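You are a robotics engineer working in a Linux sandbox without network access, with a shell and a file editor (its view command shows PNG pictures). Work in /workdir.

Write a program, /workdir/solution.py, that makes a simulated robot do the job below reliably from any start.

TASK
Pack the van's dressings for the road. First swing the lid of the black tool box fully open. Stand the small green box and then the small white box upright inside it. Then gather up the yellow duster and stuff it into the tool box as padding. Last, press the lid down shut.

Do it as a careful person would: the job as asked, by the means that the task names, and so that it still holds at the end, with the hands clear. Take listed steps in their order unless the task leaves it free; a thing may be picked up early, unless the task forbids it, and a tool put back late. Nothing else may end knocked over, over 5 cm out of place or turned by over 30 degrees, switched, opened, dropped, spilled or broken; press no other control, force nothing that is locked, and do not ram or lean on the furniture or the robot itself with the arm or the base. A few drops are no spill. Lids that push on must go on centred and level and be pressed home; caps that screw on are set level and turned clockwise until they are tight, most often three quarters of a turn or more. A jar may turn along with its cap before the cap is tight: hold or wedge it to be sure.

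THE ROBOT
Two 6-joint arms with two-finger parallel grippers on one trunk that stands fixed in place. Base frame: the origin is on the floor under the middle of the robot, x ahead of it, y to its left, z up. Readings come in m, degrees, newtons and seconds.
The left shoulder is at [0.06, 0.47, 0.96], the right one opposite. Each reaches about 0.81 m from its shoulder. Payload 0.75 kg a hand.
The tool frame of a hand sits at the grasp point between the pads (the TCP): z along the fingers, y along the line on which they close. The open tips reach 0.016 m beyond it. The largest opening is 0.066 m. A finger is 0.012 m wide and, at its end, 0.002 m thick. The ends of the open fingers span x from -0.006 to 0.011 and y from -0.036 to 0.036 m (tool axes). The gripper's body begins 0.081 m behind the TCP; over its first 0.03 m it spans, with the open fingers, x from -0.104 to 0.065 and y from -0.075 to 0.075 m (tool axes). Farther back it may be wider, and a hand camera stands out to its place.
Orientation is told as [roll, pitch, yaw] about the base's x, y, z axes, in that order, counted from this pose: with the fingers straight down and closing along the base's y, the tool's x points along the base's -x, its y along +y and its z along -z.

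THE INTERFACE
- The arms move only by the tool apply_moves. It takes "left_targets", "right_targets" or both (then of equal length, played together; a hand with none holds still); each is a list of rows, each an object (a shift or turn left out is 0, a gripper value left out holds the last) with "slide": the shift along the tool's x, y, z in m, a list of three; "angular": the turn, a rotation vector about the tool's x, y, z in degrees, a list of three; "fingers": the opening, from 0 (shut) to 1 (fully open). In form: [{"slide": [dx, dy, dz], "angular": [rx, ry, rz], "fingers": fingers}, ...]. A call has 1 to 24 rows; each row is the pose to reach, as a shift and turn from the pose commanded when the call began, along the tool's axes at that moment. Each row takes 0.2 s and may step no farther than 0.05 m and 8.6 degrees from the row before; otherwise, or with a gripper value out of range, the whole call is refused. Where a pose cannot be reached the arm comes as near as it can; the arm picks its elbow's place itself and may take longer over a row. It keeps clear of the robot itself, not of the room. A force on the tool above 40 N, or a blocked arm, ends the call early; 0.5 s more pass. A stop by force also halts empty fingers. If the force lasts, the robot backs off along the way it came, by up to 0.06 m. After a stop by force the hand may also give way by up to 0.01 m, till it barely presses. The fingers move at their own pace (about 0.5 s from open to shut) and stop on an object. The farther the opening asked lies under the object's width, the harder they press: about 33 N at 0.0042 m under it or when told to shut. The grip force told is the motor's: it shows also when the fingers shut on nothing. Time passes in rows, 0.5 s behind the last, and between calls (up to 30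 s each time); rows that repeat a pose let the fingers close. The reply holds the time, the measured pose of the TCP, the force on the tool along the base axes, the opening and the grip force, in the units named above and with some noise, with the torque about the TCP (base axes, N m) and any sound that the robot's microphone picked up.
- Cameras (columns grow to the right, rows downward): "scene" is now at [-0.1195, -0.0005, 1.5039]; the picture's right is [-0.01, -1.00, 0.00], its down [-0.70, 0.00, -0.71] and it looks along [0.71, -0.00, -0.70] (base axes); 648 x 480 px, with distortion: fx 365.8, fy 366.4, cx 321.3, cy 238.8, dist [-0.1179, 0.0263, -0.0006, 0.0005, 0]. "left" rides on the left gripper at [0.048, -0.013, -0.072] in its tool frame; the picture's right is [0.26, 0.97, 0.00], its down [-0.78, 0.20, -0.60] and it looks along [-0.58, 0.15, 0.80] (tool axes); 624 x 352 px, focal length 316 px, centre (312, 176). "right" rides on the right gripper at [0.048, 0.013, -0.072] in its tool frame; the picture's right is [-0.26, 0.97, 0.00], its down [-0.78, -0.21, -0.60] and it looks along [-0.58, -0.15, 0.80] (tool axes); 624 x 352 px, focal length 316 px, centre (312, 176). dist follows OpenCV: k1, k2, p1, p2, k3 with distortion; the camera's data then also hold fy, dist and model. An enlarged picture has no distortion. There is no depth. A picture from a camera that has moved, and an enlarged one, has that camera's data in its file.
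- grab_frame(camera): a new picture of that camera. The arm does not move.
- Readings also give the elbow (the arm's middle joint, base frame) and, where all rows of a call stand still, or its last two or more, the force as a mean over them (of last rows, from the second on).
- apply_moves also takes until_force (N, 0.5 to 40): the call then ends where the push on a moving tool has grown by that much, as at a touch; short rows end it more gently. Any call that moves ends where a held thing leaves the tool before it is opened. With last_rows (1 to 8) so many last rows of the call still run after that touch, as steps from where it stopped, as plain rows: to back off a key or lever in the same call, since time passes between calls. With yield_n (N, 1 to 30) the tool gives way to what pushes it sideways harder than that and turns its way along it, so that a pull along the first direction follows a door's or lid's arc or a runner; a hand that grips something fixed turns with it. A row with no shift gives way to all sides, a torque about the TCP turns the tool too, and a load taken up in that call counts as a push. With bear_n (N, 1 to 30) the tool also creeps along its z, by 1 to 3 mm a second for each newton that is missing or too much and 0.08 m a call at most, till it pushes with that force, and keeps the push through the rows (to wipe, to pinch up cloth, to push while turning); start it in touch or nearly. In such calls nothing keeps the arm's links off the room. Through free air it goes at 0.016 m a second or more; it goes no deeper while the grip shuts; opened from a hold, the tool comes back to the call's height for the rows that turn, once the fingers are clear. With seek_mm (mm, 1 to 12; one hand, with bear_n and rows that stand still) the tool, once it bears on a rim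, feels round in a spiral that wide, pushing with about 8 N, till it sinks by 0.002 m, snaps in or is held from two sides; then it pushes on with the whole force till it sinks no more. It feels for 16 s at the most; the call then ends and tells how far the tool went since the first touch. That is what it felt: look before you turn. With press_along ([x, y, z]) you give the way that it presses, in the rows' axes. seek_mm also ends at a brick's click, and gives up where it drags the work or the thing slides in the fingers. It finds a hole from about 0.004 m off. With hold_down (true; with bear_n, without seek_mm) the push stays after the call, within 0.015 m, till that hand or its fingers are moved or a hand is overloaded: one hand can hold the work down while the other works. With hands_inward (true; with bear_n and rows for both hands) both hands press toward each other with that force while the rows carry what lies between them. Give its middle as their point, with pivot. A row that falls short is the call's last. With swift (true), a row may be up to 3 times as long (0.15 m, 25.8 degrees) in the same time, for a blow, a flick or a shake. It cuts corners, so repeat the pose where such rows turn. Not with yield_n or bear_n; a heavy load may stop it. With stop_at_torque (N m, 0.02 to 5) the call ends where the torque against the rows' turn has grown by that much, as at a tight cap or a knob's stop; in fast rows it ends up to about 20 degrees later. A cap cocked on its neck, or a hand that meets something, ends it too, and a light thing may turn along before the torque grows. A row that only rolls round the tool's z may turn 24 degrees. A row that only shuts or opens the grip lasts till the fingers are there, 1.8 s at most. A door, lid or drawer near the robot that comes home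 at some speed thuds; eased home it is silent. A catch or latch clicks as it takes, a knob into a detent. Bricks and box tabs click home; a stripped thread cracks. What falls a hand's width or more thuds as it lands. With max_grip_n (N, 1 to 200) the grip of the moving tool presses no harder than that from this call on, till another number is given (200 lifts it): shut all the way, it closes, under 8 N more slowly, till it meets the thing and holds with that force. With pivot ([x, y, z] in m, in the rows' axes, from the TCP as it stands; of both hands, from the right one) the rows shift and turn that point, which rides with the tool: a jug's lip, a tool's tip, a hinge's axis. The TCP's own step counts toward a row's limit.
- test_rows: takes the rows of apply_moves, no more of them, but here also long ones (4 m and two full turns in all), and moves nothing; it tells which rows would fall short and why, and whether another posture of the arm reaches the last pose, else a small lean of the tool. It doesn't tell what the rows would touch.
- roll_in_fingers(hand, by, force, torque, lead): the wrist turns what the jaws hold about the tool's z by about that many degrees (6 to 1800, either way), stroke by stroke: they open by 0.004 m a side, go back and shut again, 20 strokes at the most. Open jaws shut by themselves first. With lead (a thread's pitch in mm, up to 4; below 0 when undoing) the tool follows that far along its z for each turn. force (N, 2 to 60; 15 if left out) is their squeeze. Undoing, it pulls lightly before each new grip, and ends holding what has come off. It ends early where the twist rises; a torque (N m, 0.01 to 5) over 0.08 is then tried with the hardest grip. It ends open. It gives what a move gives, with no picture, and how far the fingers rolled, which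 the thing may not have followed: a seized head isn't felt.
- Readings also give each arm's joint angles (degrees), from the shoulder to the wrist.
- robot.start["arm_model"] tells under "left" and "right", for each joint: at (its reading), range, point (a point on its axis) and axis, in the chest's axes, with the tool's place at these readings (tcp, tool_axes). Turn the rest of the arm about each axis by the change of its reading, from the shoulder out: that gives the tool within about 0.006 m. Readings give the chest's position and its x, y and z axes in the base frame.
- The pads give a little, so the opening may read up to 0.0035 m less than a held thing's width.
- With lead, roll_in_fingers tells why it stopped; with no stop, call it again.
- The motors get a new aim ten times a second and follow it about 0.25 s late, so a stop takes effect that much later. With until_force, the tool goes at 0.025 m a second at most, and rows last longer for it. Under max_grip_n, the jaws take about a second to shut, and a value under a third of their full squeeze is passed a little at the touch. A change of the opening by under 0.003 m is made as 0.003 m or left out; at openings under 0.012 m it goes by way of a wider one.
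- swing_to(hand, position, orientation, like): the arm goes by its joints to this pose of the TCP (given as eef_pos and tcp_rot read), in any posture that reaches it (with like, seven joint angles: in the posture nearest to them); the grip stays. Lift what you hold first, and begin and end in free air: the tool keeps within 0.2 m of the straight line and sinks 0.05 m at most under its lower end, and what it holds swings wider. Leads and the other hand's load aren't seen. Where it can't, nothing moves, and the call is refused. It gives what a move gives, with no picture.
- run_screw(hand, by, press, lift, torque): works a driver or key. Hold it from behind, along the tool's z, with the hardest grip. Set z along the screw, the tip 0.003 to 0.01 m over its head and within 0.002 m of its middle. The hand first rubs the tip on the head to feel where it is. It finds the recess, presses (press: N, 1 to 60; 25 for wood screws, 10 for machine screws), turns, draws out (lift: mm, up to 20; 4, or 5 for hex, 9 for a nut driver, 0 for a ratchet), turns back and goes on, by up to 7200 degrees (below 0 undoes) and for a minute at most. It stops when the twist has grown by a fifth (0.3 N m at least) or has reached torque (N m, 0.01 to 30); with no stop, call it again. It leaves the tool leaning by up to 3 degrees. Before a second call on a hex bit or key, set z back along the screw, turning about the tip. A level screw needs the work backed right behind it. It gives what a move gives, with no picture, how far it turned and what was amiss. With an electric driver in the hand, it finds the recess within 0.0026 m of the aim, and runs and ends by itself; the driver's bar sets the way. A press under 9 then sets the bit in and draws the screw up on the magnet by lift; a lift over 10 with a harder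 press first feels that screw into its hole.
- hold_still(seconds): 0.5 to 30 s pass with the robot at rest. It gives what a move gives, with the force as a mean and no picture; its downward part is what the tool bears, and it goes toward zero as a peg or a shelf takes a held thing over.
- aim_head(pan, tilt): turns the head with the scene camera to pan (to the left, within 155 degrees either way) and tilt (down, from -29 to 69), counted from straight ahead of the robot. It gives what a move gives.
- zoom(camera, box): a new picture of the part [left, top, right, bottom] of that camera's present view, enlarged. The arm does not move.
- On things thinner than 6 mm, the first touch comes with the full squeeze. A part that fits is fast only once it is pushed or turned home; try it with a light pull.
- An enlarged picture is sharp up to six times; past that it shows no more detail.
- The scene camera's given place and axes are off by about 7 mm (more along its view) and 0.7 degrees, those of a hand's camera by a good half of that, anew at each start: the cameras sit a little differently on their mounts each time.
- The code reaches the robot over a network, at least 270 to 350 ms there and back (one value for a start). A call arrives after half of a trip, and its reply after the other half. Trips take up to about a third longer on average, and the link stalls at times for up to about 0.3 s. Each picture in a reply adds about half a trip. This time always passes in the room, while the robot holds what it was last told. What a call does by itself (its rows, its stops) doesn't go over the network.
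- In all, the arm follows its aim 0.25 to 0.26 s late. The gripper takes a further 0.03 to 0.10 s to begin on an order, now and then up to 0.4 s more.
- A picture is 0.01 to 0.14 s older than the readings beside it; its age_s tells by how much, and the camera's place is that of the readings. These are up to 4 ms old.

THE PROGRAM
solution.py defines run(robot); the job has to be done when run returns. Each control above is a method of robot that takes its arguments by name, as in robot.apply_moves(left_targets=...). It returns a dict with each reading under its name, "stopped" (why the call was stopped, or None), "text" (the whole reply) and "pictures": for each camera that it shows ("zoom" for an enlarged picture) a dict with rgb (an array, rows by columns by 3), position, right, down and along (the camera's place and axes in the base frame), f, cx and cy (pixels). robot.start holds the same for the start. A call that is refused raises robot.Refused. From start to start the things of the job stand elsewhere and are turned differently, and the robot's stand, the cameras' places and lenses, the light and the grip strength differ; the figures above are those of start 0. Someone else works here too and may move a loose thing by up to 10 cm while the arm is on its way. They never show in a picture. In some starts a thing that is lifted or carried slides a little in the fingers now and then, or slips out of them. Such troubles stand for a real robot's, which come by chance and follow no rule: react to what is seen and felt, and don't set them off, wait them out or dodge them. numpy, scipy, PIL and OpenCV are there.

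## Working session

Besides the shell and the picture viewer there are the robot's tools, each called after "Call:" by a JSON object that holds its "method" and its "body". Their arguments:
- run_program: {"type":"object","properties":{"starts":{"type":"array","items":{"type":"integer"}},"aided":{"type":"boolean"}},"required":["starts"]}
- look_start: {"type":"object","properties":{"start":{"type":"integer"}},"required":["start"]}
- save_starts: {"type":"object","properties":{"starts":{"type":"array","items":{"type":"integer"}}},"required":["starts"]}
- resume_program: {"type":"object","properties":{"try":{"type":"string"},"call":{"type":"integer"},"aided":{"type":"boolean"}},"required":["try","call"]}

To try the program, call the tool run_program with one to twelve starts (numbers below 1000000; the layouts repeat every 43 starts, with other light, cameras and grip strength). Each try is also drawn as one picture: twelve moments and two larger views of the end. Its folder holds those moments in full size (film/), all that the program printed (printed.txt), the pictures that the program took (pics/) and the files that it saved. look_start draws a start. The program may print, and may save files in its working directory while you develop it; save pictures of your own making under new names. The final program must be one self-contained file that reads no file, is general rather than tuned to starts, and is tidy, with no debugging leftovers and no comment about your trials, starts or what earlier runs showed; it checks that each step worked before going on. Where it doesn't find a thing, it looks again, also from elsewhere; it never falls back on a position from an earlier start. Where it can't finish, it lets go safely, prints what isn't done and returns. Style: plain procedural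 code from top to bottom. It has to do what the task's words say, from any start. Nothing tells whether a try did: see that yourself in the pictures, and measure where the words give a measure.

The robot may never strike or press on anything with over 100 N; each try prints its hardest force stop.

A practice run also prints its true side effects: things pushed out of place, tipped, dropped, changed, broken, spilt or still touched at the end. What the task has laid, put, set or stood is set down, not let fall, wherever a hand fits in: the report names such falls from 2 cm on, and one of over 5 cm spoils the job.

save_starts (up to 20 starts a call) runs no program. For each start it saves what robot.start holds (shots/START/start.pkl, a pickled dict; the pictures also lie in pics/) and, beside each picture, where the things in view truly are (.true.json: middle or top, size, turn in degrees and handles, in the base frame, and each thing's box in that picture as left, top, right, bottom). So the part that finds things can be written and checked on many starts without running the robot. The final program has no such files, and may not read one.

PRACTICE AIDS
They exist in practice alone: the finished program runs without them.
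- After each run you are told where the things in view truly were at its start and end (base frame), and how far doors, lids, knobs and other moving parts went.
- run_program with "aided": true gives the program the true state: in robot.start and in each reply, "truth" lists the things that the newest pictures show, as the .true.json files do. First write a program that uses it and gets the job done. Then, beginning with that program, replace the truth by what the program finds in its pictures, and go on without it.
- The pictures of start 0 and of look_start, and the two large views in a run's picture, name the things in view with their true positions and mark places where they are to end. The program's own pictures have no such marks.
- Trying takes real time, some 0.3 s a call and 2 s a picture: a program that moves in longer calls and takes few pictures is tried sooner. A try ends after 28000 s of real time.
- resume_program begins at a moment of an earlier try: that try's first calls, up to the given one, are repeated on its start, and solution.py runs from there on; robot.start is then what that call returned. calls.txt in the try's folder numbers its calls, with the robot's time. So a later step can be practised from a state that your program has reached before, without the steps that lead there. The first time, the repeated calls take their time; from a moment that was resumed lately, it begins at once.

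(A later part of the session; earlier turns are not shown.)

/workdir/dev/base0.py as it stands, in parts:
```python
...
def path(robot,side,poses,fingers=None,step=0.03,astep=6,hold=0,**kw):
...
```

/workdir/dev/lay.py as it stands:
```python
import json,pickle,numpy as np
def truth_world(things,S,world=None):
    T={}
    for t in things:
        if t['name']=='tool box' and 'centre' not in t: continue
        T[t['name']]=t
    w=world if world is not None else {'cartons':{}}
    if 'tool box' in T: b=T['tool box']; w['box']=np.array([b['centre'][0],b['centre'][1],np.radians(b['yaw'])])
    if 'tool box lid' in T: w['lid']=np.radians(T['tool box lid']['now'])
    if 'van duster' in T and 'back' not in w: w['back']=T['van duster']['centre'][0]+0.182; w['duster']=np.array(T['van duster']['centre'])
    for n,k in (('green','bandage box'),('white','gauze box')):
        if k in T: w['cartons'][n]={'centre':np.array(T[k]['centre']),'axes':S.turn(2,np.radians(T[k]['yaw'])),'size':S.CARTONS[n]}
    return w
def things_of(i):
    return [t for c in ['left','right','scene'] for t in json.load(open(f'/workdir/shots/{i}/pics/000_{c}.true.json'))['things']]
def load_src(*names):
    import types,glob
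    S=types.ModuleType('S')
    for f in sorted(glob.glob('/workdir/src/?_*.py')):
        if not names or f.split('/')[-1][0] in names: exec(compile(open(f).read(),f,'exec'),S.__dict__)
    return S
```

```bash
cd /workdir && cat src/g_steps.py
```

```text
# ---------------------------------------------------------------- getting about

def attempts(job, count, what):
    """Count the tries at a step; later ones choose their poses with more variety."""
    for attempt in range(count):
        job["variety"] = 0.003 * attempt
        yield attempt
    raise Failed(what)


def park(job, sides=SHOULDER, lid_angles=()):
    """Send arms home, clear of the lid also at angles to which it may have swung."""
    blocks = obstacles(job) + [b for angle in lid_angles for b in lid_blocks(job["box"], angle)]
    for side in sides:
        if not any(stride(job[side]["q"], HOME) < 0.01 or travel(job, side, HOME, blocks) for _ in range(4)):
            raise Failed(f"the {side} arm is held back")


def approach(job, plan, opening, alone=True, **options):
    """Bring the plan's arm to its first pose, as a rule with the other arm out of the way."""
    if not fits(job, plan):
        return False
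    side = plan["side"]
    if alone:
        park(job, [OTHER[side]])
    if abs(opening - job[side]["opening"]) > 0.002:
        set_fingers(job, side, opening)
    if not travel(job, side, joints_for(side, *plan["poses"][0]), **options):
        return False
    settle(job, side)
    return True


def shift_box(job, distance):
    plan = plan_box_shift(job, distance)
    if approach(job, plan, 0.0):
        slide_through(job, plan["side"], plan["poses"][1:], 0.008)
        back = shifted(plan["poses"][-1], (-0.035 * np.sign(distance), 0, 0))
        slide_through(job, plan["side"], [back, shifted(back, 0.05 * UP)])
        job["box"][0] += distance
    park(job)
    see_box(job)


# ---------------------------------------------------------------- opening the lid

def lid_overlap(job):
    """How far the fully open lid would reach into the pegboard."""
    corners = [(s * x, y, LID_DEPTH + z) for s in (-1, 1) for x, y, z in ((0.197, LID_REACH, 0), (0.07, 0.117, 0.033))]
    return lid_point(job["box"], LID_OPEN, corners)[:, 0].max() - job["back"] - 0.02


def open_lid(job):
    """Push the lid past its balance, and draw the box nearer if the pegboard holds the lid back."""
    for attempt in attempts(job, 6, "the lid is not fully open"):
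        overlap, before = lid_overlap(job), job["box"][0]
        lacking = max(overlap, 0.11 * (LID_OPEN - job["lid"])) if overlap > -0.012 else 0
        if job["lid"] < rad(80) or job["lid"] < rad(95) and lacking == 0:
            plan = plan_lid_push(job, np.linspace(job["lid"], max(rad(86 + 3 * attempt), job["lid"] + rad(12)), 3))
            if approach(job, plan, 0.0):
                slide_through(job, plan["side"], plan["poses"][1:], 0.014)
                slide_through(job, plan["side"], plan["poses"][::-1], 0.035)
            park(job, lid_angles=[rad(87), LID_OPEN])
            see_box(job)
        elif lacking > 0.005 and job["drawn"] < 0.04:
            shift_box(job, -lacking - 0.012)
            job["drawn"] += before - job["box"][0]
        else:
            job["lid"] = LID_OPEN
            return


# ---------------------------------------------------------------- the cartons

def views_of(job, point, count):
    """Bring a hand's camera to different places over a point, and yield a picture from each."""
    sights = []
    for _ in range(count):
        plan = plan_look(job, point, sights)
        if approach(job, plan, WIDEST):
            sights.append(plan["poses"][0][1] @ SIGHT)
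            yield look(job, plan["side"])


def peer_at(job, name, point, count=1):
    """Look for a carton near a point from close by, and once more if it is off the middle of the picture."""
    if not any(measure_carton(job, name, view, point, by_hand=True) for view in views_of(job, point, count)):
        return False
    found = job["cartons"][name]["centre"]
    return np.linalg.norm(found - point) < 0.03 or any(
        measure_carton(job, name, view, found, by_hand=True) for view in views_of(job, found, 2))


def find_carton(job, name):
    """Look for a carton where it was last seen, then everywhere: from the head, then from close by."""
    park(job)
    see_box(job)
    last = [job["cartons"][name]["centre"]] if name in job["cartons"] else []
    if not (any(spot_carton(job, name, point) or peer_at(job, name, point, 3) for point in last)
            or any(park(job) or spot_carton(job, name, point) for point in wide_places(job))
            or any(peer_at(job, name, point) for point in close_places(job))):
        raise Failed(f"the {name} box is not seen, or lies too flat to be gripped")


def holds_carton(job, side):
    return 0.033 < grip_width(job, side) < 0.047


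def line_up(job, name, pick):
    """Bring the open hand before the carton, and follow it till the hand's camera finds it where expected.
    False if it is not seen, or so far off that the grip has to be chosen anew."""
    side, plan = pick["side"], plan_peek(job, name, pick)
    planned = expected = pick_pose(job["cartons"][name], pick)
    if not approach(job, plan, pick["opening"]):
        return False
    offset = (plan["poses"][0][0] - planned[0]) @ planned[1]
    for _ in range(3):
        if not measure_carton(job, name, look(job, side), job["cartons"][name]["centre"], by_hand=True):
            break
        pose = pick_pose(job["cartons"][name], pick)
        if alike(pose, expected, 0.012, rad(10)):
            return True
        if not alike(pose, planned, 0.035, rad(20)):
            break
        expected = pose
        slide_to(job, side, shifted(pose, own=offset))
        settle(job, side)
    return False


def take_carton(job, name, pick):
    """Grip the carton and lift it a little. Back off if the hand is held up or a finger is pushed in on the way."""
    if not line_up(job, name, pick):
        return False
    side, pose = pick["side"], pick_pose(job["cartons"][name], pick)
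    before = shifted(pose, own=(0, 0, -0.05))
    if not slide_to(job, side, before):
        return False
    settle(job, side)
    if all(slide_to(job, side, shifted(pose, own=(0, 0, -short)), 0.008, within)
           and grip_width(job, side) > pick["opening"] - 0.0015 for short, within in ((0.012, 0.012), (0, 0.006))):
        settle(job, side)
        set_fingers(job, side, 0.0, max_grip_n=12)
        if holds_carton(job, side):
            slide_to(job, side, shifted(pose, 0.04 * UP))
        if holds_carton(job, side):
            return True
    set_fingers(job, side, pick["opening"])
    slide_to(job, side, before)
    return False


def stand_carton(job, name, plan, leeway):
    """Carry the held carton to its place, set it down by feel, let go and rise.
    It stays in the hand if it comes to rest too high by more than the leeway, as on something else."""
    side, pick, pose = plan["side"], plan["pick"], plan["poses"][-1]
    balls = carton_balls(CARTONS[name])
    balls[:, :3] = (balls[:, :3] - pick["point"]) @ pick["held"]
    if not (approach(job, plan, 0.0, blocks=obstacles(job, [name]), load={"balls": balls, "hangs": False}, pace=0.025)
            and holds_carton(job, side)):
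        return
    if all(slide_to(job, side, shifted(pose, height * UP), 0.012) for height in (0.06, 0.028)):
        bear(job, side, 3, 16)
        take_over(job, side)
        if pose_now(job, side)[0][2] < pose[0][2] + leeway:
            set_fingers(job, side, RELEASE)
            job["cartons"][name] = plan["carton"]
    slide_to(job, side, plan["poses"][0])


def set_down(job, name, plan):
    """Stand the held carton down; if that fails, look at the box again and choose a place anew.
    One that rests high in more than one place has only slid down in the fingers."""
    side, pick = plan["side"], plan["pick"]
    for attempt in attempts(job, 5, f"the {name} box cannot be set down"):
        stand_carton(job, name, plan, 0.04 if attempt else 0.02)
        if not holds_carton(job, side):
            return
        see_box(job)
        tried = plan["carton"]["centre"]
        centres, frames, cost = (deck_spots(name, side, pick, pick["lie"]) if tried[2] < TABLE_Z
                                 else box_spots(job, name))
        cost = cost + 0.02 * (np.linalg.norm(centres - tried, axis=-1) < 0.04)
        plan = {**plan, **plan_placing(job, side, name, (centres, frames, cost), [pick])}


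def pack_carton(job, name):
    for _ in attempts(job, 8, f"the {name} box does not stand in the tool box"):
        plan = plan_transfer(job, name)
        if fits(job, plan) and take_carton(job, name, plan["pick"]):
            set_down(job, name, plan)
        find_carton(job, name)
        if in_box(job["box"], job["cartons"][name]["centre"]) and upright(job["cartons"][name]):
            return


# ---------------------------------------------------------------- the duster

CLOTH_PRESS = 18
CLOTH = {"balls": np.array([(0, 0, -0.06, 0.035), (0, 0, -0.12, 0.04), (0, 0, -0.18, 0.035)]), "hangs": True}


def holds_cloth(job, side):
    return grip_width(job, side) > 0.0006


def pinch_off_table(job, side, touch):
    """Press the open fingertips on the cloth, rock the hand till both bear on it, and pinch up a fold."""
    slide_through(job, side, [shifted(touch, 0.008 * UP)])
    bear(job, side, CLOTH_PRESS, 10)
    for step in rad([2, 1.5, 1]):
        position, axes = tool_pose(side, job[side]["sent"])
        moment = axes[:, 0] @ job["reply"][side + "_moment"]
        if abs(moment) > 0.3 * WIDEST * CLOTH_PRESS:
            rocked = joints_for(side, position, axes @ turn(0, np.sign(moment) * step))
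            send(job, side, [rocked] * 4, **pressing(job, side, CLOTH_PRESS))
    job[side]["opening"] = 0.0
    bear(job, side, CLOTH_PRESS, 7, max_grip_n=200)
    take_over(job, side)
    slide_to(job, side, shifted(touch, 0.02 * UP))


def pinch_off_rim(job, side, astride):
    """Close on the cloth astride the wall, so lightly that it can be stripped off the rim."""
    slide_to(job, side, astride, 0.012)
    settle(job, side)
    set_fingers(job, side, 0.0, max_grip_n=3)
    slide_to(job, side, shifted(astride, 0.03 * UP), 0.006)


def take_duster(job, plan, on_rim):
    """Pinch the cloth and lift it till it hangs."""
    if not approach(job, plan, WIDEST):
        return False
    side, (above, touch) = plan["side"], plan["poses"][:2]
    if on_rim:
        pinch_off_rim(job, side, touch)
    else:
        pinch_off_table(job, side, touch)
    if holds_cloth(job, side):
        slide_through(job, side, plan["poses"][2:], 0.02)
        return True
    set_fingers(job, side, WIDEST)
    slide_to(job, side, above)
    return False


def lower_duster(job, plan):
    """Let the hanging cloth come to rest over the box, lower it in and let go."""
    side = plan["side"]
    for _ in attempts(job, 4, "the duster cannot be brought over the tool box"):
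        if approach(job, plan, 0.0, load=CLOTH, pace=0.025):
            break
    call(job, "hold_still", seconds=1)
    slide_through(job, side, plan["poses"][1:], 0.012)
    set_fingers(job, side, 0.03, max_grip_n=200)
    slide_through(job, side, plan["poses"][-2:0:-1], 0.015)


def fetch_duster(job, point):
    """Carry the duster from a point on the table or the rim into the box, with the arm that has the most room."""
    on_rim = point[2] > TABLE_Z + BOX_HEIGHT / 2
    lifts = [(plan_rim_lift if on_rim else plan_duster_lift)(job, side, point) for side in SHOULDER]
    plans = [(lift, plan_duster_drop(job, lift["side"])) for lift in lifts if fits(job, lift)]
    if plans:
        lift, drop = max(plans, key=lambda pair: pair[0]["score"] + pair[1]["score"])
        if fits(job, drop) and take_duster(job, lift, on_rim):
            lower_duster(job, drop)
            job["padded"] = drop["poses"][-1][0]


def check_duster(job):
    """Whether the duster is seen in the box, and a point where it hangs over the rim, if there is one."""
    point = np.array([*job.get("padded", job["box"])[:2], TABLE_Z + BOX_HEIGHT])
    seen = False
    for view in itertools.chain([zoom_on(job, point, 0.6)], views_of(job, point, 2)):
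        inside, astray = cloth_at_box(job, view)
        seen |= len(inside) > 60
        if len(astray) > 12:
            return seen, astray[np.argmin(np.linalg.norm(astray - np.median(astray, 0), axis=-1))]
    return seen, None


def find_duster(job):
    """A point at which to pinch the duster, or None if it lies wholly in the box.
    Where the head does not see it, a hand's camera looks into the box and then all over the table."""
    for _ in range(2):
        park(job)
        see_box(job)
        point = spot_duster(job, look(job, "scene"))
        if point is not None:
            return point
        seen, astray = check_duster(job)
        if seen:
            return astray
        found = (spot_duster(job, view) for place in close_places(job) for view in views_of(job, place, 1))
        for point in itertools.chain(found, [astray]):
            if point is not None:
                return point
    raise Failed("the duster is not seen")


def pack_duster(job):
    for _ in attempts(job, 10, "the duster is not all in the tool box"):
        point = find_duster(job)
        if point is None:
            return
        fetch_duster(job, point)


# ---------------------------------------------------------------- shutting the lid

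def draw_lid(job, plan):
    """Pinch the lid and turn it almost to its balance, bearing down a little so that the box stays."""
    side, poses = plan["side"], plan["poses"]
    slide_to(job, side, poses[1], 0.015)
    settle(job, side)
    set_fingers(job, side, 0.0, max_grip_n=20)
    way = [shifted(pose, -0.005 * UP) for pose in poses[1:4]]
    for _ in range(4):
        if grip_width(job, side) < 0.002:
            break
        slide_through(job, side, way, 0.014)
        see_box(job)
        if abs(job["lid"] - LID_HELD) < rad(2.5):
            return True
        shift = lid_point(job["box"], LID_HELD, (0, 0.16, 0)) - lid_point(job["box"], job["lid"], (0, 0.16, 0))
        way = [shifted(tool_pose(side, job[side]["q"]), shift)]
    return False


def lower_lid(job):
    """Push the lid past its balance from behind. Where no finger fits there, one hand first draws it
    forward for the other, and leaves before it falls: a falling lid would catch on the fingers."""
    push = plan_lid_push(job, np.linspace(job["lid"], min(LID_FALLS, job["lid"] - rad(15)), 4))
    pinch = max((plan_lid_pinch(job, side) for side in SHOULDER), key=lambda plan: plan["score"])
    if push["room"] > min(0.015, pinch["room"]) or job["lid"] < rad(85):
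        ready = approach(job, push, 0.0)
    elif ready := approach(job, pinch, RELEASE):
        holder = pinch["side"]
        ready = draw_lid(job, pinch)
        push = plan_lid_push(job, np.linspace(job["lid"], LID_FALLS, 3), holder)
        ready = ready and approach(job, push, 0.0, alone=False)
        set_fingers(job, holder, RELEASE)
        slide_to(job, holder, shifted(tool_pose(holder, job[holder]["q"]), -0.005 * UP, (0, 0, -0.06)))
        park(job, [holder], [LID_OPEN])
    if ready:
        slide_through(job, push["side"], push["poses"][1:], 0.016)
        job["lid"] = 0.0


def press_lid(job, force):
    plan = plan_lid_press(job)
    if not approach(job, plan, 0.0):
        return False
    side, (above, touch) = plan["side"], plan["poses"]
    slide_through(job, side, [shifted(touch, 0.004 * UP)], 0.012)
    bear(job, side, force, 18)
    take_over(job, side)
    slide_through(job, side, [above])
    return job["clicked"]


def shut_lid(job):
    job["clicked"], force = False, 18
    stood = job["box"][0] + job["drawn"]
    for _ in attempts(job, 8, "the lid is not pressed shut"):
        park(job)
        see_box(job)
        if job["lid"] > rad(25):
            lower_lid(job)
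        elif job["drawn"] > 0:
            shift_box(job, np.clip(stood - job["box"][0], 0, 0.05) + 0.008)
            job["drawn"] = 0
        elif press_lid(job, 10 if job["clicked"] else force):
            return
        else:
            force = 30


# ---------------------------------------------------------------- the job

def withdraw(job, side):
    """Set down whatever the hand holds, right below it, and take the arm home if the way is known."""
    if job[side]["opening"] == 0 and holds_cloth(job, side):
        position, axes = pose_now(job, side)
        for _ in range(4):
            bear(job, side, 3, 24)
        take_over(job, side)
        set_fingers(job, side, RELEASE)
        slide_through(job, side, [(position, axes)])
    if "box" in job:
        travel(job, side, HOME)


def run(robot):
    job = {"robot": robot, "reply": robot.start, "left": {"opening": WIDEST}, "right": {"opening": WIDEST},
           "mount": np.zeros(6), "cartons": {}, "drawn": 0.0, "clicked": False, "variety": 0.0,
           "random": np.random.default_rng(0)}
    to_do = ["open the lid", "stand the green box in", "stand the white box in", "stuff the duster in",
             "press the lid shut", "take the hands away"]
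    for side in SHOULDER:
        take_over(job, side)
    try:
        survey(job)
        open_lid(job)
        to_do.pop(0)
        for name in CARTONS:
            find_carton(job, name)
        job["end"] = choose_end(job)
        for name in CARTONS:
            pack_carton(job, name)
            to_do.pop(0)
        pack_duster(job)
        to_do.pop(0)
        shut_lid(job)
        to_do.pop(0)
        park(job)
    except (Failed, robot.Refused) as failure:
        print(f"Stopped: {failure}. Not done: {', '.join(to_do)}.")
        for side in SHOULDER:
            withdraw(job, side)
```

```bash
cd /workdir/dev && python3 showlog.py ../runs/034_start221 20 52 | head -150; ls ../runs/034_start221 ../runs/034_start221/pics
```

```text
   # fit green up [0.191 0.311 0.912] 137 0.19 0.12
   # print green 0.5 0.0
   # fit green up [0.185 0.337 0.913] 95 0.20 0.12
   # print green 0.5 0.0
   # measure_carton green -> False
20 zoom scene
   # fit green up [-0.173 -0.407  0.866] 130 0.15 0.12
   # print green 0.5 0.0
   # fit green up [-0.245 -0.457  0.866] 84 0.15 0.12
   # print green 0.5 0.0
   # measure_carton green -> False
21 zoom scene
   # fit green up [-0.182 -0.042  0.866] 45 0.15 0.12
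   # print green 0.5 0.0
   # fit green up [-0.252 -0.093  0.866] 131 0.15 0.12
   # print green 0.5 0.0
   # measure_carton green -> False
   # plan_look right room 0.028 pick None cpu 0.0
22 ap r 43.7 [503 -207 1007] e [-2 -1 -2] F [1 -1 6] g65.9/0
23 ap r 44.8 [504 -207 1006] e [-2 0 -3] F [0 -1 5] g65.9/0
24 ap r 46.1 [505 -206 1008] e [-1 0 -1] F [-10 -5 0] g65.9/0
25 grab_frame right
   # fit green up [ 0.342 -0.153  0.922] 158 0.53 0.12
   # print green 0.451 -1.0
   # fit green up [ 0.299 -0.136  0.904] 167 0.56 0.12
   # print green 0.48 -1.0
   # measure_carton green -> False
   # plan_look right room 0.035 pick None cpu 0.0
26 ap r 50.6 [347 -210 1005] e [-1 -1 -4] F [14 5 -1] g65.9/0 G[421 -173 912]55/0
27 ap r 51.8 [347 -210 1008] e [-2 -2 -1] F [4 2 -7] g65.9/0
28 grab_frame right
   # fit green up [ 0.462 -0.126  0.904] 55 0.53 0.12
   # print green 0.587 -1.0
   # fit green up [ 0.461 -0.129  0.905] 54 0.54 0.12
   # print green 0.545 -1.0
   # measure_carton green -> False
   # plan_look left room 0.038 pick None cpu 0.0
29 ap r 57.8 [300 -470 1155] e [0 0 -2] F [3 2 -8] g65.9/0
30 ap l 59.9 [299 470 1155] e [-1 0 -2] F [-1 1 -2] g65.9/0
31 ap l 65.3 [503 38 993] e [-2 1 0] F [-17 19 -4] g65.9/0
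32 grab_frame left
   # fit green up [ 0.5   -0.004  0.914] 6 0.22 0.12
   # print green 0.5 0.0
   # fit green up [0.451 0.035 0.912] 47 0.28 0.12
   # print green 0.5 0.0
   # measure_carton green -> False
   # plan_look left room 0.035 pick None cpu 0.0
33 ap l 70.5 [306 40 1045] e [-1 1 -3] F [-2 4 2] g65.9/0
34 ap l 71.8 [306 39 1047] e [-1 1 -1] F [-12 24 -12] g65.9/0
35 grab_frame left
   # fit green up [ 0.422 -0.185  0.91 ] 20 0.33 0.12
   # measure_carton green -> False
   # plan_look right room 0.033 pick None cpu 0.0
36 ap l 77.4 [299 469 1154] e [0 -1 -3] F [12 -1 9] g65.9/0
37 ap r 83.1 [498 -320 1009] e [-1 0 -1] F [-12 -8 -1] g65.9/0
38 ap r 84.2 [499 -319 1009] e [0 0 -1] F [-11 -9 -1] g65.9/0
39 grab_frame right
   # fit green up [ 0.501 -0.353  0.915] 133 0.28 0.12
   # print green 0.5 0.0
   # fit green up [ 0.511 -0.399  0.915] -2 0.37 0.12
   # print green 0.5 0.0
   # measure_carton green -> False
   # plan_look left room 0.037 pick None cpu 0.0
40 ap r 91.3 [300 -471 1155] e [1 -1 -2] F [3 2 -8] g65.9/0
41 ap r 92.4 [300 -471 1155] e [1 -1 -2] F [3 1 -6] g65.9/0
42 ap l 98.1 [474 87 1001] e [-16 -2 7] F [-11 13 -2] g65.9/0
43 ap l 99.4 [490 89 992] e [0 0 -1] F [-17 19 -4] g65.9/0
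44 grab_frame left
   # fit green up [0.352 0.094 0.916] 63 0.21 0.12
   # print green 0.5 0.0
   # fit green up [0.37  0.114 0.918] 162 0.22 0.12
   # print green 0.5 0.0
   # measure_carton green -> False
   # plan_look left room 0.03 pick None cpu 0.0
45 ap l 106.7 [369 166 1067] e .. F [17 -12 5] g65.9/0
46 ap l 109.2 [356 199 990] e [0 2 -3] F [-1 -1 5] g65.9/0
47 ap l 110.4 [356 198 990] e [0 0 -3] F [-12 8 -3] g65.9/0
48 grab_frame left
   # fit green up [0.175 0.01  0.922] 55 0.32 0.12
   # print green 0.5 0.0
   # fit green up [ 0.136 -0.059  0.864] 56 0.31 0.12
   # print green 0.5 0.0
   # measure_carton green -> False
   # plan_look right room 0.036 pick None cpu 0.0
49 ap l 115.1 [299 470 1155] e [-1 0 -3] F [13 -2 8] g65.9/0
50 ap r 118.0 [369 -348 1008] e [0 -1 -1] F [-17 -4 -4] g65.9/0
51 grab_frame right
   # fit green up [ 0.197 -0.48   0.914] 123 0.24 0.12
   # print green 0.5 0.0
   # fit green up [ 0.135 -0.454  0.867] 33 0.24 0.12
   # print green 0.5 0.0
   # measure_carton green -> False
   # plan_look right room 0.041 pick None cpu 0.0
52 ap r 125.1 [504 -475 1003] e [-2 0 -6] F [17 4 1] g65.9/0
../runs/034_start221:
calls.txt
film
film.png
log.pkl
pics
printed.txt
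solution.py

../runs/034_start221/pics:
000_left.json
000_left.png
000_right.json
000_right.png
000_scene.json
000_scene.png
004_scene.json
004_scene.png
006_scene.json
006_scene.png
007_zoom.json
007_zoom.png
008_zoom.json
008_zoom.png
009_zoom.json
009_zoom.png
018_zoom.json
018_zoom.png
019_zoom.json
019_zoom.png
020_zoom.json
020_zoom.png
021_zoom.json
021_zoom.png
022_zoom.json
022_zoom.png
024_zoom.json
024_zoom.png
025_zoom.json
025_zoom.png
030_right.json
030_right.png
034_right.json
034_right.png
040_left.json
040_left.png
044_left.json
044_left.png
050_right.json
050_right.png
057_left.json
057_left.png
062_left.json
062_left.png
066_right.json
066_right.png
071_right.json
071_right.png
075_left.json
075_left.png
079_left.json
079_left.png
083_left.json
083_left.png
088_right.json
088_right.png
092_left.json
092_left.png
094_left.json
094_left.png
099_left.json
099_left.png
```

```bash
cd /workdir/dev && python3 showlog.py ../runs/034_start221 0 20 | head -120; python3 - <<'E'
from PIL import Image
import glob
fs=['009_zoom','019_zoom','020_zoom','030_right','034_right','044_left']
ims=[Image.open(f'/workdir/runs/034_start221/pics/{f}.png').convert('RGB') for f in fs]
W=648
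sheet=Image.new('RGB',(W*2,480*3))
for i,im in enumerate(ims):
    im.thumbnail((W,480))
    sheet.paste(im,((i%2)*W,(i//2)*480))
sheet.save('/tmp/s.png')
E
```

```text
1 sw l 0.9 [300 470 1157] e [0 0 0] F [6 1 8] g65.9/0 lid68.0 G[348 -142 912]53/0 W[405 -308 920]141/0 box[391 40 941]-177/0
2 sw r 2.0 [300 -470 1158] e [0 0 0] F [6 1 8] g65.9/0
3 aim_head 
4 grab_frame scene
5 aim_head 
6 grab_frame scene
   # fitbox [0.39  0.043] -177.0 lid 68.0  0.32
7 zoom scene
   # fitbox [0.391 0.043] -176.6 lid 68.4  0.37
8 zoom scene
   # fit green up [ 0.356 -0.161  0.912] 153 0.57 0.12
   # print green 0.684 1.0
   # fit green up [ 0.358 -0.161  0.913] 157 0.58 0.12
   # print green 0.698 1.0
   # measure_carton green -> False
9 zoom scene
   # fit white up [ 0.405 -0.307  0.92 ] 142 0.74 0.12
   # fit white lying [ 0.411 -0.301  0.9  ] 57 0.43 0.12
   # measure_carton white -> True
   # lid_overlap -> -0.031
   # plan_lid_push left room 0.032 pick None cpu 0.5
10 ap l 13.8 [300 470 1157] e [0 0 0] F [6 1 8] g0.0/25
11 ap l 17.6 [225 40 1170] e [-1 0 0] F [-4 10 -5] g0.0/25
12 ap l 22.4 [231 -50 1194] e [0 1 -1] F [-8 18 -14] g0.0/26 lid105.0 box[391 40 942]-177/0
13 ap l 25.1 [226 41 1166] e [0 1 -4] F [8 -15 9] g0.0/25
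14 ap l 28.8 [299 470 1155] e [0 0 -2] F [13 -2 7] g0.0/26
15 zoom scene
   # fitbox [0.39  0.044] -176.7 lid 105.8  0.60
   # lid_overlap -> -0.033
16 zoom scene
   # fitbox [0.389 0.044] -176.7 lid 105.8  0.60
17 zoom scene
   # fit green up [ 0.418 -0.315  0.912] 140 0.37 0.12
   # print green 0.5 0.0
   # fit green up [ 0.414 -0.364  0.913] 148 0.32 0.12
   # print green 0.5 0.0
   # measure_carton green -> False
18 zoom scene
   # fit green up [ 0.211 -0.091  0.912] 170 0.25 0.12
   # print green 0.5 0.0
   # fit green up [ 0.222 -0.105  0.913] 80 0.26 0.12
   # print green 0.5 0.0
   # measure_carton green -> False
19 zoom scene
   # fit green up [0.191 0.311 0.912] 137 0.19 0.12
   # print green 0.5 0.0
   # fit green up [0.185 0.337 0.913] 95 0.20 0.12
   # print green 0.5 0.0
   # measure_carton green -> False
20 zoom scene
```

View /tmp/s.png

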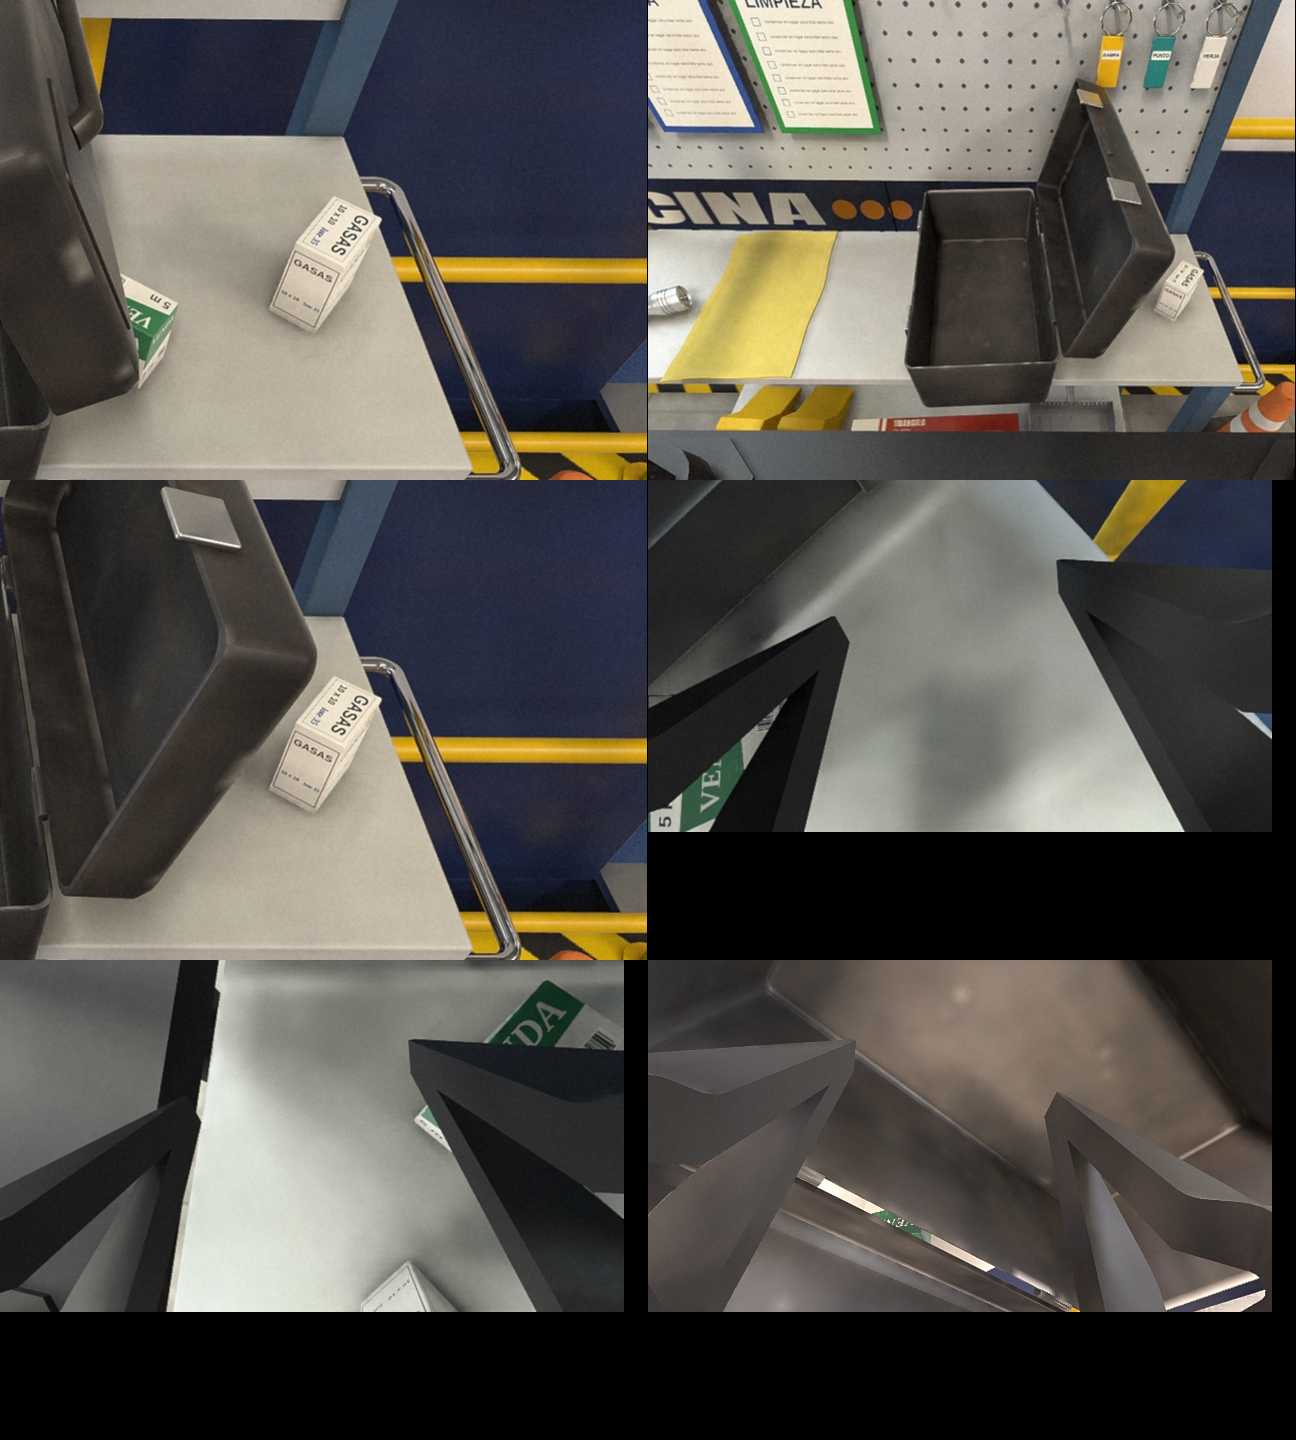

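```bash
cd /workdir/dev && cat edit.py mk.sh && cat exp5.py && ls && sed -n 1,200p devtail.py 2>/dev/null
```

```text
import re
def sub(f,a,b):
    f='/workdir/src/'+f
    s=open(f).read(); assert s.count(a)==1,(f,a,s.count(a)); open(f,'w').write(s.replace(a,b))
def func(f,name,new):
    f='/workdir/src/'+f
    s=open(f).read()
    i=s.index('def '+name+'('); m=re.search(r'\n\n\n(?=\S)',s[i:]); j=i+m.start()+1 if m else len(s)
    if not new.strip(): open(f,'w').write(s[:i]+s[j+2:]); return
    open(f,'w').write(s[:i]+new.strip('\n')+'\n'+s[j:])
#!/bin/bash
cd /workdir; cat src/[a-g]_*.py dev/dbg.py dev/wrap.py "$@" > solution.py; python3 -m pyflakes solution.py 2>/dev/null | grep -v "redefinition\|multiple imports" | head; python3 -c "import ast;ast.parse(open('solution.py').read())"


def lay_down(job, name, where):
    c = job['cartons'][name]; size = CARTONS[name]
    yaw, way = grid(HEADINGS, [-1, 1])
    if where == 'table': xy, z = c['centre'][:2], TABLE_Z
    elif where == 'deck': xy, z = np.array([0.08, -0.1]), DECK_Z
    else: xy, z = box_point(job['box'], [0.03 * job['end'] * (1 if name == 'green' else -1), 0, 0])[:2], TABLE_Z + BOX_FLOOR
    frames = turn(2, yaw) @ turn(1, way * np.pi / 2); centre = np.array([*xy, z + size[0] / 2])
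    tops = centre + frames[:, :, 2] * size[2] / 2
    for _ in range(3):
        plans = []
        for side in SHOULDER:
            picks = [p for p in rate_picks(job, side, name) if p['room'] > 0.008]
            if picks: plans.append(plan_placing(job, side, name, (tops, frames, 0.01 * job['random'].random(len(tops))), picks))
        plan = max(plans, key=lambda p: p['score'], default={'room': -1})
        note('LAY', name, where, plan['room'])
        if plan['room'] < 0.005: return False
        if take_carton(job, name, plan['pick']):
            plan['carton'] = {'centre': np.array([*xy, z + size[2] / 2]), 'axes': np.eye(3), 'size': size}
            stand_carton(job, name, plan, 0.03); find_carton(job, name); return True
        find_carton(job, name)
_pack = pack_carton
def pack_carton(job, name):
    k = int(job['box'][0] * 1e6) % 3 + (name == 'white')
    for i in range(3):
        if lay_down(job, name, ('table', 'box', 'deck')[(k + i) % 3]): break
    _pack(job, name)
def pack_duster(job): pass
def shut_lid(job): pass
a.jpg
aided.py
base0.py
brd.py
cloth.py
data.py
dbg.py
dusterlooks.py
e1.py
e2.py
e3.py
e4.py
e5.py
e6.py
e7.py
edit.py
exp1.py
exp2.py
exp3.py
exp4.py
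exp5.py
exp6.py
f1.py
f10.py
f11.py
f12.py
f13.py
f14.py
f2.py
f3.py
f4.py
f5.py
f6.py
f7.py
f8.py
f9.py
gaps.py
k1.py
k2.py
k3.py
k4.py
k5.py
kin0.py
lay.py
lidonly.py
lint.py
m1.py
m2.py
m3.py
m4.py
m5.py
m6.py
m7.py
m8.py
mk.sh
n1.py
n2.py
n3.py
n4.py
n5.py
n6.py
noduster.py
o1.txt
o2.txt
opt.py
p1.py
p10.py
p11.py
p12.py
p13.py
p14.py
p15.py
p16.py
p2.py
p3.py
p4.py
p5.py
p6.py
p7.py
p8.py
p9.py
picks.py
pinch.py
pk.py
q1.py
q2.py
q3.py
q4.py
q5.py
q6.py
rep.py
rep2.py
s1.jpg
s2.jpg
s3.jpg
sheet.py
showlog.py
summ.py
t1.py
t2.py
t3.py
t4.py
t5.py
t6.py
t7.py
t8.py
var_box.py
var_boxmore.py
var_c1.py
var_cover.py
var_cover2.py
var_gap.py
var_mix.py
var_more.py
var_ring.py
var_sharp.py
var_via.py
wrap.py
z1.py
z2.py
```

```bash
cd /workdir/dev && python3 rep.py ../runs/034_* 2>&1 | cut -c1-220 | head -120
```

```text
034_start174 L2 b[130   2  36] t0 g[26  4 44] t0 cloth max[84 89 37] box moved 0/0 F36 cpu37 152:click
     o o Tg11 Sg26 Tg28 Sg20 !measure_carton Tw48 Sw23 Tw25 Sw21 !measure_carton D21 c0/0 c260/0 c371/0 press 
034_start175 L3 b[-110    8   36] t0 g[67  9 44] t0 cloth max[81 82 33] box moved 1/1 F32 cpu33 138:click
     o o Tg20 Sg20 !measure_carton Tw48 Sw30 Tw21 Sw22 !measure_carton D23 c0/0 c408/0 c364/0 press 
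034_start216 L1 b[125   3  36] t0 g[ 30 -11  44] t0 cloth max[137  91  11] box moved 1/1 F37 cpu46 183:click
     o o !measure_carton !measure_carton !measure_carton Tg6 Sg36 Tg27 !slide_to !take_carton Tg27 Sg20 !measure_carton Tw42 Sw23 Tw18 Sw20 !measure_carton D20 c0/0 c237/0 c386/0 press 
034_start217 L2 b[86 21 36] t0 g[-40  -7  44] t0 cloth max[143  48  73] box moved 1/1 F37 cpu37 77:stopped in row 3 (right hand): the held  143:click
     o o Tg10 Sg30 Tg33 Sg27 !measure_carton Tw60 !take_carton Tw49 Sw16 !measure_carton D25 c0/0 c408/0 c421/0 press 
034_start221 L6 b[-19 214  32] t0 g[  4 348  40] t0 cloth max[229 514   2] box moved 0/0 F28 cpu25
     !measure_carton o o !measure_carton !measure_carton !measure_carton !measure_carton !measure_carton !measure_carton !measure_carton !measure_carton !measure_carton !measure_carton !measure_carton !measure_carton !me
034_start226 L11 b[109  28  36] t0 g[13 -1 44] t0 cloth max[184  92  29] box moved 32/11 F33 cpu29 136:click
     o o shift o Tg13 Sg25 !measure_carton Tw41 Sw21 !measure_carton D20 c360/0 c341/0 c334/0 draw shift press 
034_start238 L23 b[-126    6   36] t0 g[-24  14  44] t0 cloth max[165  87  19] box moved 14/13 F30 cpu38 173:click
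     o o Tg16 !line_up !take_carton Tg0 Sg44 Tg33 Sg21 !measure_carton Tw48 Sw23 Tw20 Sw22 !measure_carton D23 c286/0 c379/0 c294/0 draw press 
034_start239 L24 b[-59 -32  36] t0 g[-101   35   44] t0 cloth max[102  76  62] box moved 0/0 F26 cpu34 104:click
     o o Tg15 Sg21 !measure_carton Tw23 Sw12 !measure_carton D22 c0/0 c466/0 c383/0 press 
034_start240 L25 b[109 -22  36] t0 g[ 3 15 44] t0 cloth max[171  92  19] box moved 1/1 F38 cpu49 158:click
     o o Tg33 Sg32 Tg17 Sg26 !measure_carton Tw21 Sw23 Tw14 Sw29 !measure_carton D20 c324/0 c323/0 c294/0 press 
034_start243 L28 b[113   2  36] t0 g[ 4 11 44] t0 cloth max[183  74  24] box moved 1/1 F30 cpu31 149:click
     o o Tg10 Sg20 !measure_carton Tw48 Sw23 Tw29 Sw22 !measure_carton D21 c372/0 c343/0 c352/0 draw press 
034_start246 L31 b[ 84 -20  36] t0 g[ 6  4 44] t0 cloth max[157  70  14] box moved 1/1 F37 cpu59 157:click
     o o Tg9 Sg17 Tg18 Sg25 !measure_carton Tw48 Sw23 Tw19 Sw21 !measure_carton D22 c0/0 c290/0 c277/0 press 
034_start250 L35 b[107 -20  36] t0 g[30 14 44] t0 cloth max[166  92  37] box moved 0/0 F34 cpu36 161:click
     o o Tg14 Sg33 Tg39 Sg19 !measure_carton Tw20 Sw48 Tw28 Sw28 !measure_carton D30 c796/0 c404/0 c434/0 press 
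```

```bash
cd /workdir/dev && cat dbg.py wrap.py showlog.py
```

```text
# ---- development only
import pickle, time
_LOG = []
_call = call
def call(job, control, **arguments):
    r = _call(job, control, **arguments)
    d = {k: v for k, v in r.items() if k != 'pictures'}
    side = arguments.get('hand') or ('left' if 'left_targets' in arguments else 'right' if 'right_targets' in arguments else None)
    d.update(tag=control, side=side, args={k: v for k, v in arguments.items() if 'targets' not in k},
             want={s: job[s].get('q') for s in ('left', 'right')}, slack={s: job[s].get('slack') for s in ('left', 'right')},
             trim={s: job[s].get('trim') for s in ('left', 'right')}, note=list(_NOTES), cpu=time.process_time(),
             rows=len(arguments.get(f'{side}_targets', [])),
             world=pickle.loads(pickle.dumps({k: job.get(k) for k in ('box', 'lid', 'cartons', 'back')})))
    _NOTES.clear()
    _LOG.append(d)
    pickle.dump(_LOG, open('log.pkl', 'wb'))
    if 'truth' in r: job['truth'] = r['truth']
    return r
_NOTES = []
def note(*a):
    _NOTES.append(' '.join(str(np.round(x, 3)) if isinstance(x, (float, np.ndarray, np.floating)) else str(x) for x in a))
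def use_truth(job):
    T = {}
    for t in job.get('truth') or job['robot'].start['truth']:
        if t['name'] == 'tool box' and 'centre' not in t: continue
        T[t['name']] = t
    if 'tool box' in T: b = T['tool box']; job['box'] = np.array([b['centre'][0], b['centre'][1], rad(b['yaw'])])
    if 'tool box lid' in T: job['lid'] = rad(T['tool box lid']['now'])
    if 'van duster' in T and 'back' not in job: job['back'] = T['van duster']['centre'][0] + 0.182
    for n, k in (('green', 'bandage box'), ('white', 'gauze box')):
        if k in T: job['cartons'][n] = {'centre': np.array(T[k]['centre']), 'axes': turn(2, rad(T[k]['yaw'])), 'size': CARTONS[n]}
    return T
def _wrap(name):
    f = globals()[name]
    def g(job, *a, **k):
        t = time.process_time(); r = f(job, *a, **k)
        if isinstance(r, dict): note(name, *[x for x in a if isinstance(x, str)], r.get('side'), 'room', r['room'], 'pick', r.get('pick', {}).get('room'), 'cpu %.1f' % (time.process_time() - t))
        elif name == 'cloth_at_box': note(name, len(r[0]), len(r[1]), in_box_frame(job['box'], np.median(r[1], 0)) if len(r[1]) else '')
        elif not (name in ('travel', 'slide_to') and r): note(name, *[x for x in a if isinstance(x, str)], '->', r)
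        return r
    globals()[name] = g
for _n in 'plan_lid_push plan_lid_pinch plan_lid_press plan_box_shift plan_duster_lift plan_rim_lift plan_look plan_peek choose_end line_up take_carton take_duster press_lid draw_lid travel slide_to spot_duster lid_overlap cloth_at_box measure_carton'.split(): _wrap(_n)
_take = take_carton
def take_carton(job, name, pick):
    note('TAKE', name, pick['side'], 'room', pick['room']); return _take(job, name, pick)
_stand = stand_carton
def stand_carton(job, name, plan, *a):
    note('STAND', name, 'room', plan['room'], plan['carton']['centre']); return _stand(job, name, plan, *a)
_lower = lower_duster
def lower_duster(job, plan):
    note('DROP room', plan['room'], in_box_frame(job['box'], plan['poses'][-1][0])); return _lower(job, plan)
_fitc = fit_carton
def fit_carton(view, name, size, *a):
    c, s, d = _fitc(view, name, size, *a)
    note('fit', name, 'up' if size[2] > .05 else 'lying', c['centre'], '%.0f' % np.degrees(np.arctan2(c['axes'][1, 0], c['axes'][0, 0])), '%.2f %.2f' % (s, d)); return c, s, d
_fitb = fit_box
def fit_box(view, trials):
    f, s = _fitb(view, trials); note('fitbox', f[:2], '%.1f lid %.1f  %.2f' % (*np.degrees(f[2:]), s)); return f, s
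_run = run
def run(robot):
    try: _run(robot)
    finally: print(*_NOTES, sep='\n')
_readp = read_print
def read_print(view, name, carton):
    r = _readp(view, name, carton)
    if r[0] > .3: note('print', name, r[0], r[1])
    return r
import pickle,sys,numpy as np
sys.path.insert(0,'/workdir/dev')
from lay import *
S=load_src('a','b')
L=pickle.load(open(sys.argv[1]+'/log.pkl','rb'))
a=int(sys.argv[2]) if len(sys.argv)>2 else 0; b=int(sys.argv[3]) if len(sys.argv)>3 else 10**6
np.set_printoptions(precision=1,suppress=True,linewidth=200)
known=('eef_pos','tcp_rot','wrist_force','moment','grip_width','finger_force','joint angles','elbow','joints allow','chest','head pan','mean force')
last={}
def iv(v): return '['+' '.join('%d'%round(x) for x in v)+']'
for i,d in enumerate(L):
    ch=[]
    for t in d.get('truth',[]):
        n=t['name']
        if n=='tool box lid': v='%.1f'%t['now']
        elif n in('tool box','bandage box','gauze box') and 'centre' in t: v=iv(np.array(t['centre'])*1000)+'%d/%d'%(t['yaw'],t['tilt'])
        else: continue
        if last.get(n)!=v: ch.append({'tool box lid':'lid','tool box':'box','bandage box':'G','gauze box':'W'}[n]+v)
        last[n]=v
    if not a<=i+1<=b: continue
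    for n in d['note']: print('   #',n)
    s=d['side']
    if 't' not in d or not s:
        print(i+1,d['tag'],d['args'].get('camera',''),*ch); continue
    q=np.radians(np.delete(d[s+'_joint angles'],2))*([1]*6 if s=='right' else [-1,1,1,-1,1,-1])
    e=(S.tool_pose(s,q)[0]-S.tool_pose(s,d['want'][s])[0])*1000
    extra=[l for l in d['text'].split('\n') if not l.startswith('t:') and not any(k in l for k in known)]
    print(i+1,d['tag'][:2],s[0],d['t'],iv(np.array(d[s+'_eef_pos'])*1000),'e',iv(e) if abs(e).max()<60 else '..','F',iv(d[s+'_wrist_force']),'g%.1f/%d'%(d[s+'_grip_width']*1000,d[s+'_finger_force']),*ch,*extra)
```

```bash
cd /workdir/dev && cat > gl.py <<'E'
import pickle,glob,re,numpy as np,os
rows=[]
for d in sorted(glob.glob('../runs/02[4-9]_*')+glob.glob('../runs/03*_*')):
    if not os.path.exists(d+'/log.pkl'): continue
    L=pickle.load(open(d+'/log.pkl','rb'))
    T={}
    seq=[]
    for e in L:
        for t in e.get('truth',[]):
            if t['name'] in('bandage box','gauze box') and 'centre' in t: T={**T,{'bandage box':'green','gauze box':'white'}[t['name']]:np.array(t['centre'])}
        seq.append(T)
    for i,e in enumerate(L):
        first=None
        for n in e['note']:
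            m=re.match(r'fit (\w+) up \[(.*?)\] (\S+) (\S+) (\S+)',n)
            if m and first is None: first=m
            if n.startswith('measure_carton') and first is not None:
                if n.endswith('False'):
                    nm=first[1]; p=np.array(first[2].split(),float)
                    dd=min([np.linalg.norm((seq[j][nm]-p)[:2]) for j in range(max(i-1,0),min(i+8,len(L))) if nm in seq[j]],default=-1)
                    rows.append((nm,L[i-1]['tag'],float(first[4]),dd,d[-12:],i))
                first=None
for nm in('green','white'):
  for tag in('zoom','grab_frame'):
    r=sorted([x for x in rows if x[0]==nm and x[1]==tag],key=lambda x:-x[2])
    print(nm,tag,len(r)); print('  ',' '.join('%.2f:%d'%(x[2],x[3]*1000) for x in r[:70]))
E
python3 gl.py
```

```text
green zoom 101
   0.98:2 0.98:3 0.98:1 0.98:2 0.97:1 0.97:2 0.95:2 0.93:3 0.92:4 0.91:19 0.91:3 0.90:2 0.88:2 0.88:1 0.85:4 0.83:3 0.82:2 0.81:4 0.79:2 0.79:3 0.79:4 0.77:3 0.71:4 0.69:3 0.67:3 0.67:3 0.67:3 0.64:3 0.64:34 0.60:16 0.60:16 0.60:21 0.59:19 0.59:21 0.57:20 0.54:5 0.49:32 0.48:36 0.43:30 0.37:186 0.37:25 0.37:186 0.37:186 0.37:186 0.37:186 0.28:12 0.27:379 0.26:6 0.25:256 0.25:10 0.25:11 0.25:146 0.24:147 0.24:11 0.24:147 0.24:147 0.23:23 0.23:176 0.22:29 0.22:26 0.21:475 0.21:504 0.21:235 0.20:503 0.20:503 0.20:14 0.19:14 0.19:479 0.17:15 0.17:15
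green grab_frame 41
   0.65:4 0.61:3 0.60:21 0.53:12 0.53:62 0.48:497 0.46:672 0.42:29 0.42:40 0.42:326 0.42:322 0.37:369 0.34:901 0.33:12 0.32:952 0.32:306 0.31:756 0.30:293 0.30:957 0.30:1017 0.30:480 0.29:486 0.29:661 0.28:63 0.28:196 0.26:646 0.25:599 0.24:380 0.23:498 0.22:441 0.22:186 0.22:786 0.21:275 0.17:436 0.16:421 0.15:443 0.15:443 0.15:443 0.15:443 0.15:443 0.15:443
white zoom 54
   0.96:3 0.96:3 0.95:3 0.95:2 0.94:3 0.93:1 0.93:2 0.93:2 0.91:3 0.91:2 0.90:3 0.90:2 0.89:2 0.89:2 0.89:1 0.87:2 0.87:3 0.85:1 0.84:4 0.83:4 0.81:3 0.80:2 0.77:5 0.77:2 0.76:4 0.76:2 0.61:4 0.45:204 0.44:349 0.42:226 0.42:312 0.42:367 0.37:299 0.37:349 0.36:217 0.35:219 0.35:98 0.35:151 0.35:71 0.34:233 0.34:274 0.34:139 0.34:175 0.34:232 0.33:339 0.32:327 0.32:298 0.31:58 0.31:231 0.30:234 0.26:273 0.24:327 0.22:293 0.13:7
white grab_frame 6
   0.74:6 0.61:11 0.61:12 0.61:11 0.54:7 0.53:16
```

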